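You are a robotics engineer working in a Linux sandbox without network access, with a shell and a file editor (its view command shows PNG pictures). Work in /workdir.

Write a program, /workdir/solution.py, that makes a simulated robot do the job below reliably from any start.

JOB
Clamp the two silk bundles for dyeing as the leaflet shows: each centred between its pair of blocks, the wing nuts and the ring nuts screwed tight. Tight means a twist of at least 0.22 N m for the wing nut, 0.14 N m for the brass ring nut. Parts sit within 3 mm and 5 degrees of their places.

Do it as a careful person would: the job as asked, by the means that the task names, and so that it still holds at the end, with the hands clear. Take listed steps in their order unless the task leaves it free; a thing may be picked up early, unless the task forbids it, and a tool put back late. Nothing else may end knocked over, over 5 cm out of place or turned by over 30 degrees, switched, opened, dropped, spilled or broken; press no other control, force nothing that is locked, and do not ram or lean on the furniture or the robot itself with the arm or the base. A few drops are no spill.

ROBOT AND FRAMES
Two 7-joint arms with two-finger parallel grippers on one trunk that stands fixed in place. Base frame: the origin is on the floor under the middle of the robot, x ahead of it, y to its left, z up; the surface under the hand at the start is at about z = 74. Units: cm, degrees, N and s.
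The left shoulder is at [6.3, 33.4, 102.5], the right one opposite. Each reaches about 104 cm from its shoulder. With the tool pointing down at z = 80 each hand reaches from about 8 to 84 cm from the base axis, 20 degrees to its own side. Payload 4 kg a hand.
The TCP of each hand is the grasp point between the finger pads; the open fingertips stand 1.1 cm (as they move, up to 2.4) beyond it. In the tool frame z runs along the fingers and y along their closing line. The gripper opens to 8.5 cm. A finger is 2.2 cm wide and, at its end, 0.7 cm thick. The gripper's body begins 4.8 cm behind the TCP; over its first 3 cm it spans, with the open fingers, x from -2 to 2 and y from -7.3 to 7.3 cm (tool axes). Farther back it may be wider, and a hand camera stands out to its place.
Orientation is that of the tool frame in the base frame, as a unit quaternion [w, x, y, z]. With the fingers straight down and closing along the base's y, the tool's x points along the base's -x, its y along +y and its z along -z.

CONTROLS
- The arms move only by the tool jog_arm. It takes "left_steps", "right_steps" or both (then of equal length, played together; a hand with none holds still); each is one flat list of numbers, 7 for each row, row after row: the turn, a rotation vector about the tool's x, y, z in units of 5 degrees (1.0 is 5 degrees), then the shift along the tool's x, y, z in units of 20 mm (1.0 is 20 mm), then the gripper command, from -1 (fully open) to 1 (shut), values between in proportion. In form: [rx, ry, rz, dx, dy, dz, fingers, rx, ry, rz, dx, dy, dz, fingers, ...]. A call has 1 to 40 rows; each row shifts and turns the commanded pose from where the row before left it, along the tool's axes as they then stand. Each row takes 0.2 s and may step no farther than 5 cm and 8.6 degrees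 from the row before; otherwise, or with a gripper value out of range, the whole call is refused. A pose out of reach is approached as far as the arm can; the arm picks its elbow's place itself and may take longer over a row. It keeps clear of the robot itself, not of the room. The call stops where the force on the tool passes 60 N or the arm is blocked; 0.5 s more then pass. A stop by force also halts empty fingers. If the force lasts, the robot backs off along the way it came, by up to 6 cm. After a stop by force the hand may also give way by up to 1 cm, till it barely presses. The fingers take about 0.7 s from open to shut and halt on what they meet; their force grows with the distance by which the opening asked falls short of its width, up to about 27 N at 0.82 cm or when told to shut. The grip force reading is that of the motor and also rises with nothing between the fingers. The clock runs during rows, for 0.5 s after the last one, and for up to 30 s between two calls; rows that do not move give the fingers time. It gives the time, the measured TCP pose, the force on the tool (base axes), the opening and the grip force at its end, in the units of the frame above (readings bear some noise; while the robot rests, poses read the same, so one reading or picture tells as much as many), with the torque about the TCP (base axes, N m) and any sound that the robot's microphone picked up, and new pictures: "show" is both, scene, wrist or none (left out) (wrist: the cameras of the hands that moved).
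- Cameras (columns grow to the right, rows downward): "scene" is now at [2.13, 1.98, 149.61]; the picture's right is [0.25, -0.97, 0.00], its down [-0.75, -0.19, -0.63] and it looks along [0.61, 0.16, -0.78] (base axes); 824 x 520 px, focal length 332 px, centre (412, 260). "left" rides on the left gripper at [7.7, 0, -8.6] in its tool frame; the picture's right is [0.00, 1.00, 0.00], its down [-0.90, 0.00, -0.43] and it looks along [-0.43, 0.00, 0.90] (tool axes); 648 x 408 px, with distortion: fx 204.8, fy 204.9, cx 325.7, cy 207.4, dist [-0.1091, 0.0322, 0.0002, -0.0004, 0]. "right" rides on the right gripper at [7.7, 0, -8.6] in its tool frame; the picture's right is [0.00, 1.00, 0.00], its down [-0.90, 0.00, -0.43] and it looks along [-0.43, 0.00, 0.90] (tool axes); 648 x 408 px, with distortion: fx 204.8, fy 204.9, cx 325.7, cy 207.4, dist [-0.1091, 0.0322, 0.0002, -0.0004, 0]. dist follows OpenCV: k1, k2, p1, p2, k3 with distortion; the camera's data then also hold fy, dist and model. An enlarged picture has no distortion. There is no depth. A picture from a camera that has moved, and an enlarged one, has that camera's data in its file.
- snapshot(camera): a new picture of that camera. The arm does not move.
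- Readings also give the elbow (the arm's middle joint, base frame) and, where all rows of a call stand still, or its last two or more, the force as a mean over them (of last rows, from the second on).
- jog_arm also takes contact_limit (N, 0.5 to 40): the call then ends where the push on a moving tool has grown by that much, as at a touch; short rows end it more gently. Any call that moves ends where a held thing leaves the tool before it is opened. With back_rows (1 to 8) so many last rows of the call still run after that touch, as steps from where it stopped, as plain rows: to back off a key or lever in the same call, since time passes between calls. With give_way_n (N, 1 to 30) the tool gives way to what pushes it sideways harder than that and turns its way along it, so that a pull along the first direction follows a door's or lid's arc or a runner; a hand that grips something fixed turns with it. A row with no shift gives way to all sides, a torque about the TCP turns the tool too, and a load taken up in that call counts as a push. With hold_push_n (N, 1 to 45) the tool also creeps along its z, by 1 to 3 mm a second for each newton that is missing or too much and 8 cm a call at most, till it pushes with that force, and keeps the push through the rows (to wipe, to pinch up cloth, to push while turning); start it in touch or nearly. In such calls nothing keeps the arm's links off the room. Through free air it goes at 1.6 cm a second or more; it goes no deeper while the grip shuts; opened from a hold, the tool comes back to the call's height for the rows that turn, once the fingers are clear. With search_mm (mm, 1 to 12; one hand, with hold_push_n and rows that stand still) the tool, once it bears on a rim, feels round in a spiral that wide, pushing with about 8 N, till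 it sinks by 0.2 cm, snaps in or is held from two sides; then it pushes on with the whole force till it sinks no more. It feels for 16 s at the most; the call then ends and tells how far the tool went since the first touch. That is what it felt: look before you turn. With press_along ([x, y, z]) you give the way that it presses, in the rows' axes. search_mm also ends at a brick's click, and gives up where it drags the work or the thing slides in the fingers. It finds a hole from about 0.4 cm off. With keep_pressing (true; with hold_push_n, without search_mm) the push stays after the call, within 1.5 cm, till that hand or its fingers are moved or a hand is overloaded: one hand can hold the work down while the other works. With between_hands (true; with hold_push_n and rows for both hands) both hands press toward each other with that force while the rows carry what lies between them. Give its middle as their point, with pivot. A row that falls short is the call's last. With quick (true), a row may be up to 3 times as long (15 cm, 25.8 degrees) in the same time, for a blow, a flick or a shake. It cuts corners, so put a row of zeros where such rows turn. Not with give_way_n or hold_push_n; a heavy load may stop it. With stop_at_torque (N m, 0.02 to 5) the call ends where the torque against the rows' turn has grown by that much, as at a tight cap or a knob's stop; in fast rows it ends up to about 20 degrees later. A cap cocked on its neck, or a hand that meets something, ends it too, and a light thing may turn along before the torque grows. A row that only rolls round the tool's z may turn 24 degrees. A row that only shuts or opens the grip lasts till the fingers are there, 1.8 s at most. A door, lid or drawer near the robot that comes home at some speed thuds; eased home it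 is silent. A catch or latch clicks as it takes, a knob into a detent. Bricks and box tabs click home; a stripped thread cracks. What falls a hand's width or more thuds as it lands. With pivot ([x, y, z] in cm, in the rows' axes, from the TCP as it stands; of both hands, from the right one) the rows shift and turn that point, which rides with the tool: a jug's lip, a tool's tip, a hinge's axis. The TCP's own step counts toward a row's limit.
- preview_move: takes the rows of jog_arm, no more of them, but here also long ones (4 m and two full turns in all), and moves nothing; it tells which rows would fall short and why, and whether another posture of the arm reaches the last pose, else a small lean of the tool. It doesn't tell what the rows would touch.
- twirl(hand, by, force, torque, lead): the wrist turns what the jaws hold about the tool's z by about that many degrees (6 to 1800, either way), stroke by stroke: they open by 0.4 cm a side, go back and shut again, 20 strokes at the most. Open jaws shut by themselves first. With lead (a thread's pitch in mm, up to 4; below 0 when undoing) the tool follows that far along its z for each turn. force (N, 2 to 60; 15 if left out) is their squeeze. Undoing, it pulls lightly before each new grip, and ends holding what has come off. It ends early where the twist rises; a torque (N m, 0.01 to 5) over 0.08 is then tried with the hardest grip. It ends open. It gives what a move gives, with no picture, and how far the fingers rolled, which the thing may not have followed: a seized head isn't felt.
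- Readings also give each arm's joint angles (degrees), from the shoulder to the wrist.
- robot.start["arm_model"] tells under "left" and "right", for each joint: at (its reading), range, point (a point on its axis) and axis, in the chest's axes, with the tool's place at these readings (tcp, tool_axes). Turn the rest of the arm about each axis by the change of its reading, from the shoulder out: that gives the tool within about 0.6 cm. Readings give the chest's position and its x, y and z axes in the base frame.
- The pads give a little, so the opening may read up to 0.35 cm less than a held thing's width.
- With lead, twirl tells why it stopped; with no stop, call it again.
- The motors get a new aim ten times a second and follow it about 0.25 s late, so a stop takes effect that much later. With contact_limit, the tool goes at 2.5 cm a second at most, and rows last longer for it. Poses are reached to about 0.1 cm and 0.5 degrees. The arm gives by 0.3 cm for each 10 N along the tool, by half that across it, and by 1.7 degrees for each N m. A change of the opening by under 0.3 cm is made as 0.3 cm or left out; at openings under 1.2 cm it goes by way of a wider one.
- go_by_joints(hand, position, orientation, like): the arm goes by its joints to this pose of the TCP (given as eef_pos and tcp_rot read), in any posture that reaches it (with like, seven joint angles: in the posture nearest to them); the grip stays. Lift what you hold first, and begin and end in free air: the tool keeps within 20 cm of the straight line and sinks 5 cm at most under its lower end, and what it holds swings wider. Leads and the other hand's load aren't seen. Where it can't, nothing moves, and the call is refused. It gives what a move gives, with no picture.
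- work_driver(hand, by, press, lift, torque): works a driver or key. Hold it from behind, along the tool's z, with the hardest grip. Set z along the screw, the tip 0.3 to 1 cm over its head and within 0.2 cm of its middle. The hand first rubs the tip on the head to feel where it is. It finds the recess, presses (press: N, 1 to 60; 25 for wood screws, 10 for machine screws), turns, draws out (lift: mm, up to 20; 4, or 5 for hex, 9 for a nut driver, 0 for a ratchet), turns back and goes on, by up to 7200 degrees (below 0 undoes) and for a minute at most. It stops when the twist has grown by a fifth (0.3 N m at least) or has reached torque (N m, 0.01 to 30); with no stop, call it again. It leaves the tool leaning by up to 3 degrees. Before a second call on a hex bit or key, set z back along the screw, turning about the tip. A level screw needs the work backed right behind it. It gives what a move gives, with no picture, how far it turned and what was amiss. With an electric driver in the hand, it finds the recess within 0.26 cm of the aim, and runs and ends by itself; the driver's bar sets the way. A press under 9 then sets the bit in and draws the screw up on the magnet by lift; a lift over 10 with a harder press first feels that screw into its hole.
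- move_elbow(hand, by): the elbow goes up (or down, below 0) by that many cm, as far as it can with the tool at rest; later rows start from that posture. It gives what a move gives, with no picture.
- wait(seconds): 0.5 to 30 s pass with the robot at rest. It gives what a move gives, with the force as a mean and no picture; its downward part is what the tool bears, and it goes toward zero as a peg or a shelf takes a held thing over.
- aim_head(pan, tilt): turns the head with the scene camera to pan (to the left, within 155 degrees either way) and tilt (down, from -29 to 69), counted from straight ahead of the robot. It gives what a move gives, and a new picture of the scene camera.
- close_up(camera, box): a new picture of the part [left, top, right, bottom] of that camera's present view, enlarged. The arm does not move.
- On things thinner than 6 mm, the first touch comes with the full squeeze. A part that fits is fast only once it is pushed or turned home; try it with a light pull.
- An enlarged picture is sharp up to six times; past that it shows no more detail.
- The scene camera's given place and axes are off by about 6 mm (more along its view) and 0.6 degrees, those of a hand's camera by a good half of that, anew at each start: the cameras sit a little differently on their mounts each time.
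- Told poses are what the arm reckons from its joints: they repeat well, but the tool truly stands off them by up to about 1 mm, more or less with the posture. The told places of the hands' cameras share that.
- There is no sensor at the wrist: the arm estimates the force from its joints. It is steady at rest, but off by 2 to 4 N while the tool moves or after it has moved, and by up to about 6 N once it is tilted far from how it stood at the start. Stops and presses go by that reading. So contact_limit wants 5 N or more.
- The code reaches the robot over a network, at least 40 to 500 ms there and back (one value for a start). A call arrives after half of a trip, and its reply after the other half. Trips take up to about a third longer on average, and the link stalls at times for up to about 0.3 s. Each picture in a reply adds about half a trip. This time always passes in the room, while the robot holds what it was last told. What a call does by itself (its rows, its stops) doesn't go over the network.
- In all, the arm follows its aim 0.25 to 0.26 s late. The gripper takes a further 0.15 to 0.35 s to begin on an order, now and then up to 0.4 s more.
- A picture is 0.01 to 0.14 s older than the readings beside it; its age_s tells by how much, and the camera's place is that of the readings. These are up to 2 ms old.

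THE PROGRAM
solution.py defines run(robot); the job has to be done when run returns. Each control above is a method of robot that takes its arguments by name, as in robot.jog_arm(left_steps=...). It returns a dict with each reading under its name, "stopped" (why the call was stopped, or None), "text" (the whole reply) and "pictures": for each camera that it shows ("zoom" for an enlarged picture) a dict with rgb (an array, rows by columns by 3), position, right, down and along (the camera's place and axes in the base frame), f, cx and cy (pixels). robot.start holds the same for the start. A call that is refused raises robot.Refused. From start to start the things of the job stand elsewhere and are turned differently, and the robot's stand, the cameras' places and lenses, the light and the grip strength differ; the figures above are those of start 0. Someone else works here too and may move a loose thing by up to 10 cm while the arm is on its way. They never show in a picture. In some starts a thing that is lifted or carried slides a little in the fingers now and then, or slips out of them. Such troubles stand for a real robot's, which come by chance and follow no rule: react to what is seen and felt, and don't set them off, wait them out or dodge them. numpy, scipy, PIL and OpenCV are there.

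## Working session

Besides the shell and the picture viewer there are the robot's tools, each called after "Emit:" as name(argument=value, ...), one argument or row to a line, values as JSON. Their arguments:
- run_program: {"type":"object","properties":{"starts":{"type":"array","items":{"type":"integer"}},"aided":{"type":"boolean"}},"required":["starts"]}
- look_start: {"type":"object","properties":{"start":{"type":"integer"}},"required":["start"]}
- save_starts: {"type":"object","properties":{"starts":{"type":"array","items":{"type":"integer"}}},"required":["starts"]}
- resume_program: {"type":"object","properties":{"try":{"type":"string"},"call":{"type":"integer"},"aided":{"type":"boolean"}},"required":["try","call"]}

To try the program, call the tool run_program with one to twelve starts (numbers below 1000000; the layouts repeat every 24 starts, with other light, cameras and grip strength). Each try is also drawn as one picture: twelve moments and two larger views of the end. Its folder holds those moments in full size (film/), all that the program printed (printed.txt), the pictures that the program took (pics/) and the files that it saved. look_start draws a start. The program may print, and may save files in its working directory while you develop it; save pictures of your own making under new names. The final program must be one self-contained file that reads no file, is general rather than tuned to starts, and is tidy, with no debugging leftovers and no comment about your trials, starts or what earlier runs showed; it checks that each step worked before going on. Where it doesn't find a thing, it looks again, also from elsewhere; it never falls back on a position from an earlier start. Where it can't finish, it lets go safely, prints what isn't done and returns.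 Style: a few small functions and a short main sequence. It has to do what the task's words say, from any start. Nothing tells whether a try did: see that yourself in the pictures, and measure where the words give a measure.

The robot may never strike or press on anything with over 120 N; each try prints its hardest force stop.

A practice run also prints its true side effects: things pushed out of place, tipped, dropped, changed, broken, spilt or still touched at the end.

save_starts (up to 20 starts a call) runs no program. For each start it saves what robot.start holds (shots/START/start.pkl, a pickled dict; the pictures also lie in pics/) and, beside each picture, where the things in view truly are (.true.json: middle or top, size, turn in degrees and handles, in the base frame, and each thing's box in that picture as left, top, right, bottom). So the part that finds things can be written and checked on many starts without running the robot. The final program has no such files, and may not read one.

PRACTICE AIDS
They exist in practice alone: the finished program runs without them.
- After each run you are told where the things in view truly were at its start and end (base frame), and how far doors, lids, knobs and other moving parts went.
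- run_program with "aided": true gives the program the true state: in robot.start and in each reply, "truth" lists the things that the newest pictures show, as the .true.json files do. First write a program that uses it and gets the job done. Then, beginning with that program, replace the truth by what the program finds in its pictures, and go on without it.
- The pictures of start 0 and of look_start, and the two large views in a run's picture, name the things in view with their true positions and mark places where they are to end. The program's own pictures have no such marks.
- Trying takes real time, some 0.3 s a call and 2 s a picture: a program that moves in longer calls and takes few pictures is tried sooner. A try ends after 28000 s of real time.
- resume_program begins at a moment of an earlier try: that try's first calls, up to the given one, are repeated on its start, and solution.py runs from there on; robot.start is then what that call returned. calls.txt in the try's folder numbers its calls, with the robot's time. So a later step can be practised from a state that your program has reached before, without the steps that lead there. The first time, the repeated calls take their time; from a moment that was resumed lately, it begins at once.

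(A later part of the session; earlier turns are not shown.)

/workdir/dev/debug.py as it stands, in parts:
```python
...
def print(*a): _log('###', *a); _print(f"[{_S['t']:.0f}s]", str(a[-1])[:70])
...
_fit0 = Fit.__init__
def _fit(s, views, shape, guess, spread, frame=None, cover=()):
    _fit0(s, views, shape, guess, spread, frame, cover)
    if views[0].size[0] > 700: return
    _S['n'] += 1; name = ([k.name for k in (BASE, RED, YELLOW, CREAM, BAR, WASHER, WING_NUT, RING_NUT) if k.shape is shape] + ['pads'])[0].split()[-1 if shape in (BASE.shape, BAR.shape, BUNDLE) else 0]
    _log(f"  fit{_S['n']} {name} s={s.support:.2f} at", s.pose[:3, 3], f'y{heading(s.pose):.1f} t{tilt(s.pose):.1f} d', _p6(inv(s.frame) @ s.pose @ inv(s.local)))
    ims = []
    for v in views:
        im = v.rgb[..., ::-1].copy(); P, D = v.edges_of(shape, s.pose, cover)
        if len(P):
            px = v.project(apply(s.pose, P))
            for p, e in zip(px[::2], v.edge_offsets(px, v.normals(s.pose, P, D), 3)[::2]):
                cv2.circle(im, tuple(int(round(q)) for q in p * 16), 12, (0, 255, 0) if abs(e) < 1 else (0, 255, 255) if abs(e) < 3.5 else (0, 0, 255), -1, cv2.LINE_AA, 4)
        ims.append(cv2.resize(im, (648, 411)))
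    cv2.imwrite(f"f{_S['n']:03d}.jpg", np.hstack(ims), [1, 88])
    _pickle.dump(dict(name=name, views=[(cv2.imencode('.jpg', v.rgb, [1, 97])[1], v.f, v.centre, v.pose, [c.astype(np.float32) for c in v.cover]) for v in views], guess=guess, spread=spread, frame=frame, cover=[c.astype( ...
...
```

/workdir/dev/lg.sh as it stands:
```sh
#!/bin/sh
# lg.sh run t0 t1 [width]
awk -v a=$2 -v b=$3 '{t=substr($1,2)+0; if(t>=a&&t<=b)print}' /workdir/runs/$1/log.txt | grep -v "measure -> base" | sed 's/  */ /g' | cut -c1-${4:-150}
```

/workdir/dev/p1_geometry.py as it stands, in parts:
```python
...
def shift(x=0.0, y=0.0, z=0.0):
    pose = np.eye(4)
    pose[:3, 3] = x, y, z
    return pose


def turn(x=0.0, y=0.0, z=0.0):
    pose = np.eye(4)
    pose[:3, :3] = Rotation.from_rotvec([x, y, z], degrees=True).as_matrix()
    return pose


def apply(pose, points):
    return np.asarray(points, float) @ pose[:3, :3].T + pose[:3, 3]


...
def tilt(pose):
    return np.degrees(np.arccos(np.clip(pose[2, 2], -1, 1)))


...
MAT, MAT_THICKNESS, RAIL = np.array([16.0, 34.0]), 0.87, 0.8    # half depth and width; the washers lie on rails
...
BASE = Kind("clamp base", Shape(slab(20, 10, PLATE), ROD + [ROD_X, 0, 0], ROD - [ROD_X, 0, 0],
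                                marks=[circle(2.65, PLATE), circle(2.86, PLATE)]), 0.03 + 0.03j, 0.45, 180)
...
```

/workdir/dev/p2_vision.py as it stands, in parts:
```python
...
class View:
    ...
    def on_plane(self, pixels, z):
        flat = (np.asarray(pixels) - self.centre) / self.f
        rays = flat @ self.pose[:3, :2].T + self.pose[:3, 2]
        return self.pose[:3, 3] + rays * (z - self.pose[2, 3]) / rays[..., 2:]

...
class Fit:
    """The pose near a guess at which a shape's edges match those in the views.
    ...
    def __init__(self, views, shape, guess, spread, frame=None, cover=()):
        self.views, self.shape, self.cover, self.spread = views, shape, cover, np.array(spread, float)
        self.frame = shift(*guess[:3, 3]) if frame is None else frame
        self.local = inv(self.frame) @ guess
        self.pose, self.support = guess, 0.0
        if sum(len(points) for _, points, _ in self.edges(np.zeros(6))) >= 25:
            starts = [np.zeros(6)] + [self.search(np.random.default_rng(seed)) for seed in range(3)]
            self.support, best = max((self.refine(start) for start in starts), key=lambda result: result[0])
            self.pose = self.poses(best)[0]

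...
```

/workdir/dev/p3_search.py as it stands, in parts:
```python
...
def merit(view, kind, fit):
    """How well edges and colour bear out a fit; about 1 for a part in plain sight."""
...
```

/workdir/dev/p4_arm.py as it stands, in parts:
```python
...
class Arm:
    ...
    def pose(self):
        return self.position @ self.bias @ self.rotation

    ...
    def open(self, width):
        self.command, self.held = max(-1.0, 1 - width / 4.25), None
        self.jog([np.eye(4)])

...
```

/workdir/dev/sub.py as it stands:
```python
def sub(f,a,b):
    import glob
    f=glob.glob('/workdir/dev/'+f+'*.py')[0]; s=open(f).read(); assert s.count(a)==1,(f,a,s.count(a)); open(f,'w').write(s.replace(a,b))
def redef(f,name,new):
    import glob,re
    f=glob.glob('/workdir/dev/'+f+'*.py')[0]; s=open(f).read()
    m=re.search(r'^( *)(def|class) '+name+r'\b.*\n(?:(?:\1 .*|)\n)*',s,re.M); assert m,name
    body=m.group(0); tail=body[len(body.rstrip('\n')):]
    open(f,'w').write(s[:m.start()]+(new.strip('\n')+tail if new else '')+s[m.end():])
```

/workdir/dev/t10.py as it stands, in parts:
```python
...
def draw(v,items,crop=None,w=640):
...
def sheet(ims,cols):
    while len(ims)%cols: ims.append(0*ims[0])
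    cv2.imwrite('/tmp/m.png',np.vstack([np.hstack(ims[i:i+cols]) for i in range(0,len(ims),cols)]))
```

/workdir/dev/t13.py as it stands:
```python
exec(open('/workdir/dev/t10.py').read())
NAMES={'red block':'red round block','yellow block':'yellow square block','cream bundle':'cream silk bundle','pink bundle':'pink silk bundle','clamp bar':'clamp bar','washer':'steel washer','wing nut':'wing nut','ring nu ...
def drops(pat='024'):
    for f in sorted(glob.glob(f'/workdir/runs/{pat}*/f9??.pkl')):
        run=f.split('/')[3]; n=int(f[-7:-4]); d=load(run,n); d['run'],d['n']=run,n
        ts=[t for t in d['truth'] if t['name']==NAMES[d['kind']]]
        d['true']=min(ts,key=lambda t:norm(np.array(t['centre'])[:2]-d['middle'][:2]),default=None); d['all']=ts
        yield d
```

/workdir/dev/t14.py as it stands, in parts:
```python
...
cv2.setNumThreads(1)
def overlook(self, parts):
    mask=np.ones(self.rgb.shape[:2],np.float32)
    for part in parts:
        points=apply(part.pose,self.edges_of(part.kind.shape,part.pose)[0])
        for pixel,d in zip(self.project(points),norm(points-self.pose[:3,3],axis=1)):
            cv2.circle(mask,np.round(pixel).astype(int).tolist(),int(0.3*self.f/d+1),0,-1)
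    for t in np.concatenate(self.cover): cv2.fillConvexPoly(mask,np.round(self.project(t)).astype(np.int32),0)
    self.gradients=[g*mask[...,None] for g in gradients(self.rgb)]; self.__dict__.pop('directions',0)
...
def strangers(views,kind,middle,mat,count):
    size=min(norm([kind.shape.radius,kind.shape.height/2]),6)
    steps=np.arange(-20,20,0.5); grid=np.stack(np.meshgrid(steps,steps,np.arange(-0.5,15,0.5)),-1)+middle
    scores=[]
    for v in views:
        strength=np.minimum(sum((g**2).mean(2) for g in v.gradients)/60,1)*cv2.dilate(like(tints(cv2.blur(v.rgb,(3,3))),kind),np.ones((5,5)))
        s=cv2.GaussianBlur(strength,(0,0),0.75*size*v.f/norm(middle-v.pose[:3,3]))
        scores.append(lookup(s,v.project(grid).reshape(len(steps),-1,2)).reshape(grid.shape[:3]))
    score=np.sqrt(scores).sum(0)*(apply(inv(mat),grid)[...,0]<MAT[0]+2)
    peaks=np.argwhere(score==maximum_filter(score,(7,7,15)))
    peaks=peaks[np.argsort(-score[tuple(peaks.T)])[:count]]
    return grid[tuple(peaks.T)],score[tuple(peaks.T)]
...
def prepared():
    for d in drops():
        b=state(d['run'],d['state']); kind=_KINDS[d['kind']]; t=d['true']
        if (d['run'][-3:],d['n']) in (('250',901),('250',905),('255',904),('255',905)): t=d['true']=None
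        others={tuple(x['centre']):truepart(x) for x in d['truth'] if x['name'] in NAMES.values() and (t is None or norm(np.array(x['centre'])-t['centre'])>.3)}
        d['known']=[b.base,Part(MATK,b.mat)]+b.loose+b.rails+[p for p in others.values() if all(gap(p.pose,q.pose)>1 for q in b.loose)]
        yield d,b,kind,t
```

```bash
cd /workdir; cat > /tmp/e.py <<'E'
exec(open('/workdir/dev/sub.py').read())
sub('p2',"frame=None, cover=()):\n        self.views","frame=None, cover=(), tries=3):\n        self.views")
sub('p2',"for seed in range(3)]","for seed in range(tries)]")
sub('debug',"frame=None, cover=()):\n    _fit0(s, views, shape, guess, spread, frame, cover)\n    if views[0].size[0] > 700: return","frame=None, cover=(), tries=3):\n    _fit0(s, views, shape, guess, spread, frame, cover, tries)\n    if views[0].size[0] > 700 or tries < 3: return")
sub('t14',"def overlook(self, parts):\n    mask=np.ones(self.rgb.shape[:2],np.float32)","def overlook(self, parts, mat):\n    px=np.dstack(np.meshgrid(*map(np.arange,self.size)))\n    mask=(apply(inv(mat),self.on_plane(px,mat[2,3]))[...,0]<MAT[0]+1.5).astype(np.float32)")
sub('t14',"int(0.3*self.f/d+1)","int((0.2 if part.kind is BASE else 0.4)*self.f/d+1)")
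sub('t14',"*(apply(inv(mat),grid)[...,0]<MAT[0]+2)","")
E
python3 /tmp/e.py; cat >> dev/t14.py <<'E'
def tumbled(views,kind,centre,cover,n=24):
    down,size=shift(z=-kind.shape.height/2),kind.shape.radius
    def fit(pose,share):
        return Fit(views,kind.shape,pose,share*np.array([.4*size,.4*size,.8*size,35,35,35]),shift(*(pose@inv(down))[:3,3]),cover,1)
    turns=[(0,0,a) for a in range(0,kind.period or 1,45)]+list(Rotation.random(n,0).as_rotvec(degrees=True))
    fits=[fit(shift(*centre)@turn(*t)@down,1) for t in turns]
    for keep,share in (8,.7),(3,.3):
        fits=sorted(fits,key=lambda f:-f.support)[:keep]
        fits+=[fit(f.pose,share) for f in fits]
    return max(fits,key=lambda f:f.support)
E
cat > /tmp/a.py <<'E'
exec(open('/workdir/dev/t14.py').read())
from multiprocessing import Pool
ALL=list(prepared())
def one(i):
    d,b,kind,t=ALL[i]; t0=time.time()
    for v in d['views']: overlook(v,d['known'],b.mat)
    P,S=strangers(d['views'],kind,d['middle'],b.mat,2)
    fits=[tumbled(d['views'],kind,p,[b.base.triangles]) for p in P]
    s=f"{d['run'][-3:]} {d['n']} {kind.name[:6]} tilt {t and t['tilt']} "
    for f,sc in zip(fits,S):
        c=(f.pose@shift(z=kind.shape.height/2))[:3,3]
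        s+=f'| {sc:.2f} {(c-(t["centre"] if t else d["middle"])).round(1)} t{tilt(f.pose):.0f} s{f.support/kind.clarity:.2f} m{merit(d["views"][0],kind,f):.2f} '
    print(s,round(time.time()-t0),flush=True)
    f=max(fits,key=lambda f:f.support)
    return draw(d['views'][0],[(kind.shape,f.pose,[])],apply(f.pose,kind.shape.corners),300)
with Pool(2) as p: sheet(p.map(one,range(len(ALL)),1),6)
E
time OMP_NUM_THREADS=1 OPENBLAS_NUM_THREADS=1 timeout 570 python3 /tmp/a.py
```

```text
241 902 washer tilt 0 | 0.93 [-0.1  0.   0.3] t6 s1.39 m1.38 | 0.85 [-0.5  1.8  7.4] t39 s0.45 m0.39  6
241 901 washer tilt 0 | 0.93 [0.1 0.1 0.2] t6 s1.51 m1.50 | 0.87 [ 0.2  2.9 11.8] t145 s0.43 m0.42  6
241 903 wing n tilt 0 | 1.00 [-0.   0.1  0.2] t7 s1.58 m1.58 | 0.64 [-0.3  3.1 12.6] t7 s0.43 m0.42  11
241 904 ring n tilt 0 | 0.86 [-0.1 -0.  -0.1] t1 s0.91 m0.83 | 0.53 [-1.   3.7 13.5] t160 s0.21 m0.03  14
241 905 ring n tilt 0 | 0.86 [ 0.   0.1 -0.2] t1 s0.87 m0.81 | 0.53 [-0.3  2.6 11.9] t160 s0.23 m0.03  13
241 906 red bl tilt 180 | 0.69 [-0.1  0.   0.2] t180 s1.06 m1.01 | 0.40 [ 1.7 -9.2 15.7] t144 s0.27 m0.23  11
241 907 yellow tilt 6 | 0.60 [-0.1  0.   0. ] t176 s0.82 m0.81 | 0.29 [-12.   15.3  -1.6] t147 s0.22 m0.04  8
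241 908 cream  tilt 25 | 0.64 [-0.2 -0.   0.2] t26 s0.98 m0.98 | 0.43 [  1.5 -18.5  -3.8] t55 s0.48 m0.43  10
244 901 wing n tilt 0 | 0.92 [0.1 0.1 0.1] t10 s1.56 m1.56 | 0.58 [ 4.9  6.  -1.7] t95 s0.71 m0.48  6
244 902 washer tilt 0 | 1.18 [0.1 0.1 0.2] t179 s2.25 m2.25 | 0.75 [-8.6 12.6 11.2] t111 s0.80 m0.43  6
241 909 clamp  tilt 46 | 0.47 [0.1 0.  0. ] t134 s0.91 m0.91 | 0.43 [0.1 0.  0. ] t134 s0.91 m0.90  18
244 903 washer tilt 0 | 1.17 [0.  0.1 0.2] t176 s2.21 m2.21 | 0.87 [-8.1 -7.1 11.9] t112 s0.41 m0.33  6
244 904 wing n tilt 0 | 0.94 [ 0.1  0.1 -0. ] t11 s1.81 m1.80 | 0.63 [ 7.3  3.1 13.4] t90 s0.64 m0.44  13
244 905 ring n tilt 123 | 0.97 [ 0.1  0.4 -1.4] t75 s0.55 m0.48 | 0.53 [-0.1 19.3  2.5] t120 s0.50 m0.16  9
244 907 red bl tilt 180 | 0.58 [-0.1 -0.2  0.2] t5 s0.76 m0.71 | 0.44 [-1.3 -4.9  8.1] t99 s0.32 m0.28  9
244 906 ring n tilt 102 | 1.07 [-0.1 -0.1 -0. ] t102 s0.96 m0.90 | 0.70 [-1.6  4.6 12.1] t169 s0.37 m0.06  12
244 908 yellow tilt 180 | 0.71 [ 0.  -0.1  0.1] t179 s1.26 m1.21 | 0.38 [  6.9 -10.1   1.6] t66 s0.81 m0.77  8
244 909 cream  tilt 180 | 0.69 [0.1 0.  0.1] t1 s1.00 m0.98 | 0.40 [  1.8 -20.7  -0.8] t86 s0.38 m0.06  10
250 901 washer tilt None | 0.84 [ -0.1 -11.4   0.1] t127 s0.47 m0.47 | 0.66 [-5.   8.5  2. ] t131 s0.74 m0.44  6
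250 903 washer tilt 0 | 1.18 [-0.2 -0.1  0.3] t179 s2.15 m2.15 | 0.82 [ -3.7 -10.    0.7] t124 s0.60 m0.60  6
250 902 ring n tilt 0 | 0.83 [-0.   0.  -0.1] t2 s0.79 m0.69 | 0.35 [ 3.6  6.8 10.1] t151 s0.25 m0.03  11
250 904 wing n tilt 0 | 0.92 [-0.2 -0.1  0.2] t9 s1.49 m1.41 | 0.52 [ 5.4 -4.7 -2.4] t9 s0.55 m0.53  9
250 905 ring n tilt None | 0.45 [ 3.8 -6.2 -0.6] t170 s0.28 m0.20 | 0.35 [ 1.   0.8 15.1] t176 s0.19 m0.03  11
250 906 red bl tilt 0 | 0.32 [-13.8  -5.7  -2.2] t34 s0.16 m0.05 | 0.26 [-11.9  -1.9  14.1] t103 s0.07 m0.01  9
250 907 yellow tilt 90 | 0.52 [ 0.  -0.   0.5] t90 s0.80 m0.44 | 0.49 [ -1.4 -19.9  -2.6] t131 s0.34 m0.27  8
250 908 cream  tilt 0 | 0.62 [-0.1 -0.1  0.1] t179 s1.31 m1.26 | 0.57 [ 13.  -17.7  -4.2] t67 s0.50 m0.48  8
255 901 washer tilt 151 | 1.08 [ 0.2 -0.2 -0.3] t173 s1.51 m1.46 | 0.71 [-10.5   2.4   0.3] t50 s1.04 m0.76  4
250 909 clamp  tilt 0 | 0.52 [-0.  -0.1 -0.1] t2 s0.92 m0.92 | 0.51 [-0.1 -0.1  0.1] t178 s0.89 m0.89  15
255 902 wing n tilt 0 | 0.85 [ 0.2 -0.1  0.2] t9 s1.35 m1.33 | 0.67 [-0.2 -3.7 13.1] t92 s0.36 m0.29  9
255 903 washer tilt 90 | 1.09 [ 0.  -0.2  0.1] t103 s0.97 m0.74 | 0.95 [-7.3 -8.5 13.7] t111 s0.75 m0.44  5
255 904 wing n tilt None | 0.55 [-1.  13.1 10.6] t147 s0.39 m0.33 | 0.53 [-0.2 -2.3  6.1] t116 s0.34 m0.27  9
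255 905 ring n tilt None | 0.37 [-0.5  8.  -0.1] t138 s0.87 m0.12 | 0.37 [ 12.2 -12.6  -0.3] t71 s0.24 m0.22  7
255 907 red bl tilt 0 | 0.51 [-0.  -0.5 -1.3] t17 s0.79 m0.27 | 0.43 [ 13.6 -15.9   1.9] t104 s0.53 m0.50  7
255 906 ring n tilt 0 | 0.86 [ 0.1 -0.  -0.1] t1 s0.95 m0.87 | 0.58 [-0.   2.4  9.8] t165 s0.25 m0.02  12
255 908 yellow tilt 180 | 0.56 [0.1 0.1 0.1] t176 s0.85 m0.45 | 0.44 [-1.2 -3.9  8.4] t30 s0.30 m0.04  12
255 909 cream  tilt 13 | 0.54 [ 0.2 -0.2  0.1] t14 s0.79 m0.78 | 0.35 [  2.4 -10.9   0. ] t86 s0.17 m0.16  16
255 910 clamp  tilt 33 | 0.56 [ 0.2 -0.1  0.1] t147 s0.90 m0.90 | 0.55 [ 0.2 -0.1  0.1] t147 s0.90 m0.90  22
real	3m11.978s
user	6m1.995s
sys	0m1.778s
```

```bash
cd /workdir; dev/lg.sh 021_start249 75 175 170 | grep -v jog; echo; dev/lg.sh 021_start251 85 190 170 | grep -v jog
```

```text
[76s c33] fit10 red s=0.56 at [59.3 16.66 78.66] y-15.0 t0.1 d 0.00 -0.00 -0.00 r 0.0 -0.0 -0.1
[76s c33] fit11 red s=0.58 at [59.29 16.67 78.64] y-14.9 t0.3 d -0.01 0.00 -0.02 r -0.3 0.1 0.0
[76s c33] fit12 red s=0.58 at [59.29 16.67 78.64] y-14.5 t0.3 d -0.01 0.00 -0.02 r -0.4 0.0 0.5
[76s c34] fit13 base s=0.63 at [59.32 16.55 74.87] y90.1 t0.3 d 0.00 0.04 0.03 r -0.2 0.1 -0.0
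[86s c42] fit14 base s=0.63 at [59.32 16.49 74.83] y90.0 t0.2 d 0.04 -0.04 -0.04 r -0.1 0.2 -0.0
[86s c43] fit15 red s=0.68 at [59.38 16.46 76.55] y-15.0 t0.2 d 0.06 0.02 -0.08 r 0.0 -0.0 -0.0
[86s c43] measure -> in base -0.03 -0.05 1.72 r 0.0 -0.0 -105.0
[86s c43] plan STATE n=1
[86s c43] take cream bundle left at [53.4 32.34 74.74] grasp [-0. -0. 2.6] lean 0 roll -19>-72 real 131
[94s c47] fit16 bundle s=0.62 at [53.42 32.21 74.88] y159.9 t0.4 d 0.06 -0.11 0.14 r -0.0 -0.4 -0.2
[94s c47] measure -> in base 15.73 5.90 0.02 r -0.4 0.5 69.9
[105s c57] take -> True w 5.24
[109s c60] fit17 bundle s=0.27 at [59.58 16.16 92.99] y90.0 t0.2 d 0.28 0.18 -0.00 r 0.0 0.0 0.1
[109s c60] fit18 bundle s=0.51 at [59.41 16.37 92.32] y90.1 t0.6 d 0.07 0.00 -0.66 r 0.0 -0.3 0.1
[109s c60] fit19 bundle s=0.51 at [59.41 16.37 92.32] y90.1 t0.5 d 0.07 0.01 -0.67 r 0.1 -0.3 0.1
[109s c61] fit20 base s=0.62 at [59.32 16.45 74.8 ] y90.0 t0.1 d 0.04 0.00 -0.03 r -0.1 -0.0 -0.0
[109s c61] ### Trouble: the cream bundle has slid too far in the fingers
[117s c64] fit21 bundle s=0.51 at [54.1 34.57 79.15] y179.7 t0.2 d -0.00 -0.00 -0.00 r -0.0 0.0 0.0
[117s c64] fit22 bundle s=0.52 at [54.11 34.56 79.17] y179.8 t0.4 d 0.00 -0.00 0.01 r -0.1 -0.3 0.0
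[117s c64] fit23 bundle s=0.52 at [54.11 34.56 79.17] y179.8 t0.4 d 0.00 -0.00 0.01 r -0.1 -0.3 0.0
[124s c68] plan STATE n=1
[124s c68] take cream bundle left at [54.18 34.56 74.75] grasp [-2.5 0. 2.6] lean 0 roll -1>-70 real 175
[131s c72] fit24 bundle s=0.24 at [53.54 36.4 75.14] y179.2 t1.7 d -0.64 1.84 0.38 r -0.3 -1.7 -0.8
[131s c72] measure -> None
[131s c72] ### Trouble: the cream bundle is not where it was
[139s c79] search -> [('red bl', 64.0, -12.0, 74.8, 0), ('washer', 72.4, 20.5, 75.6, 0), ('yellow', 62.9, -1.0, 74.8, 0), ('clamp ', 62.8, 39.1, 74.7, 90), ('ring n', 55.
[139s c79] plan STATE n=1
[139s c79] take cream bundle left at [53.37 37.59 74.73] grasp [-0. 0. 2.02] lean 0 roll 84>2 RELAY [49.18 31.56] real 203
[161s c83] fit25 bundle s=0.55 at [53.37 37.39 74.83] y-1.0 t0.6 d -0.21 -0.00 0.10 r 0.1 0.6 -0.1
[161s c83] measure -> in base 20.94 5.95 0.02 r -0.4 0.4 -91.0
[172s c92] take -> True w 7.4

[85s c38] fit10 red s=0.61 at [64.47 6.62 78.83] y30.0 t0.2 d -0.00 -0.00 0.00 r 0.0 -0.0 0.1
[85s c38] fit11 red s=0.64 at [64.45 6.6 78.77] y30.0 t0.7 d -0.02 -0.00 -0.06 r -0.1 0.6 0.1
[85s c38] fit12 red s=0.64 at [64.45 6.6 78.77] y30.2 t0.7 d -0.02 0.00 -0.05 r -0.1 0.6 0.4
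[85s c39] fit13 base s=0.65 at [64.44 6.56 74.87] y90.0 t0.1 d 0.00 0.02 0.00 r 0.1 -0.0 -0.0
[96s c46] fit14 base s=0.64 at [64.46 6.56 74.84] y90.0 t0.1 d 0.01 -0.02 -0.03 r -0.1 0.1 0.0
[96s c47] fit15 red s=0.64 at [64.46 6.52 76.71] y30.0 t0.1 d -0.03 -0.03 0.07 r 0.0 0.0 -0.0
[96s c47] measure -> in base -0.04 0.00 1.87 r 0.0 -0.0 -60.0
[96s c47] plan STATE n=1
[96s c47] take cream bundle left at [57.47 23.98 74.82] grasp [-2.5 0. 2.6] lean 0 roll -74>-63 real 135
[110s c53] fit16 bundle s=0.69 at [57.54 23.93 74.88] y93.2 t0.3 d 0.05 0.07 0.07 r 0.3 0.0 0.2
[110s c53] measure -> in base 17.37 6.92 0.06 r -0.3 -0.1 3.2
[119s c58] take -> True w 5.36
[124s c61] fit17 bundle s=0.40 at [64.5 6.53 93.1 ] y89.7 t0.4 d 0.09 0.02 0.00 r 0.0 -0.0 -0.1
[124s c61] fit18 bundle s=0.57 at [64.46 6.59 93.23] y90.2 t3.4 d 0.09 0.01 -0.03 r -0.5 3.6 0.4
[124s c61] fit19 bundle s=0.58 at [64.45 6.59 93.23] y90.3 t3.5 d 0.09 0.01 -0.03 r -0.6 3.6 0.4
[124s c62] fit20 base s=0.65 at [64.54 6.44 74.89] y90.1 t0.0 d 0.12 0.08 0.05 r 0.0 0.0 0.1
[124s c62] ### Trouble: the cream bundle has slid too far in the fingers
[133s c65] fit21 bundle s=0.43 at [56.9 21.42 79.31] y-134.0 t0.3 d 0.05 0.01 -0.00 r 0.0 0.0 0.6
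[133s c65] fit22 bundle s=0.52 at [56.9 21.46 79.2 ] y-134.5 t2.9 d 0.02 0.01 0.00 r 0.2 -2.7 0.1
[133s c65] fit23 bundle s=0.52 at [56.9 21.46 79.19] y-134.5 t2.9 d 0.02 0.01 0.00 r 0.2 -2.8 0.1
[142s c69] plan STATE n=1
[142s c69] take cream bundle left at [56.78 21.38 74.81] grasp [-2.5 0. 2.6] lean 0 roll 57>-63 real 183
[149s c73] fit24 bundle s=0.69 at [56.71 21.36 74.9 ] y-135.3 t0.1 d -0.06 0.04 0.09 r -0.1 -0.0 -0.7
[149s c73] measure -> in base 14.93 7.81 0.01 r 0.0 0.1 134.6
[157s c78] take -> True w 5.36
[163s c81] fit25 bundle s=0.41 at [64.59 6.46 93.03] y89.9 t0.2 d 0.02 0.02 0.00 r 0.0 -0.0 -0.3
[163s c81] fit26 bundle s=0.58 at [64.56 6.52 93.17] y90.3 t4.0 d 0.02 0.01 -0.04 r -0.1 3.8 0.1
[163s c81] fit27 bundle s=0.48 at [64.57 6.43 93.17] y90.1 t1.4 d 0.07 -0.00 0.08 r 0.3 1.2 -0.1
[163s c82] fit28 base s=0.62 at [64.56 6.42 74.87] y90.1 t0.1 d 0.02 0.02 -0.02 r 0.0 0.1 0.0
[172s c85] fit29 bundle s=0.49 at [64.61 6.42 79.66] y89.8 t0.4 d 0.00 0.01 0.00 r 0.0 0.0 0.0
[172s c85] fit30 bundle s=0.50 at [64.61 6.42 79.63] y89.8 t0.1 d 0.00 0.01 -0.02 r -0.1 -0.5 0.0
[172s c85] fit31 bundle s=0.49 at [64.61 6.42 79.62] y89.8 t0.1 d 0.00 0.01 -0.02 r -0.1 -0.4 0.0
[172s c86] fit32 base s=0.45 at [64.57 6.4 75.03] y90.1 t0.4 d 0.02 0.01 0.16 r 0.1 0.4 -0.0
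[185s c95] fit33 base s=0.64 at [64.58 6.44 74.88] y90.2 t0.2 d -0.04 0.01 -0.15 r 0.0 0.2 0.1
[185s c96] fit34 bundle s=0.48 at [64.64 6.37 77.78] y89.6 t0.2 d 0.06 0.06 0.10 r 0.0 -0.0 -0.5
[185s c96] measure -> in base -0.06 -0.06 2.90 r -0.0 0.0 -0.5
[185s c96] plan STATE n=2
[185s c96] take red block right at [ 68.16 -20.25 74.81] grasp [-0.02 -0.01 2.45] lean 10 roll 3>12 real 235
```

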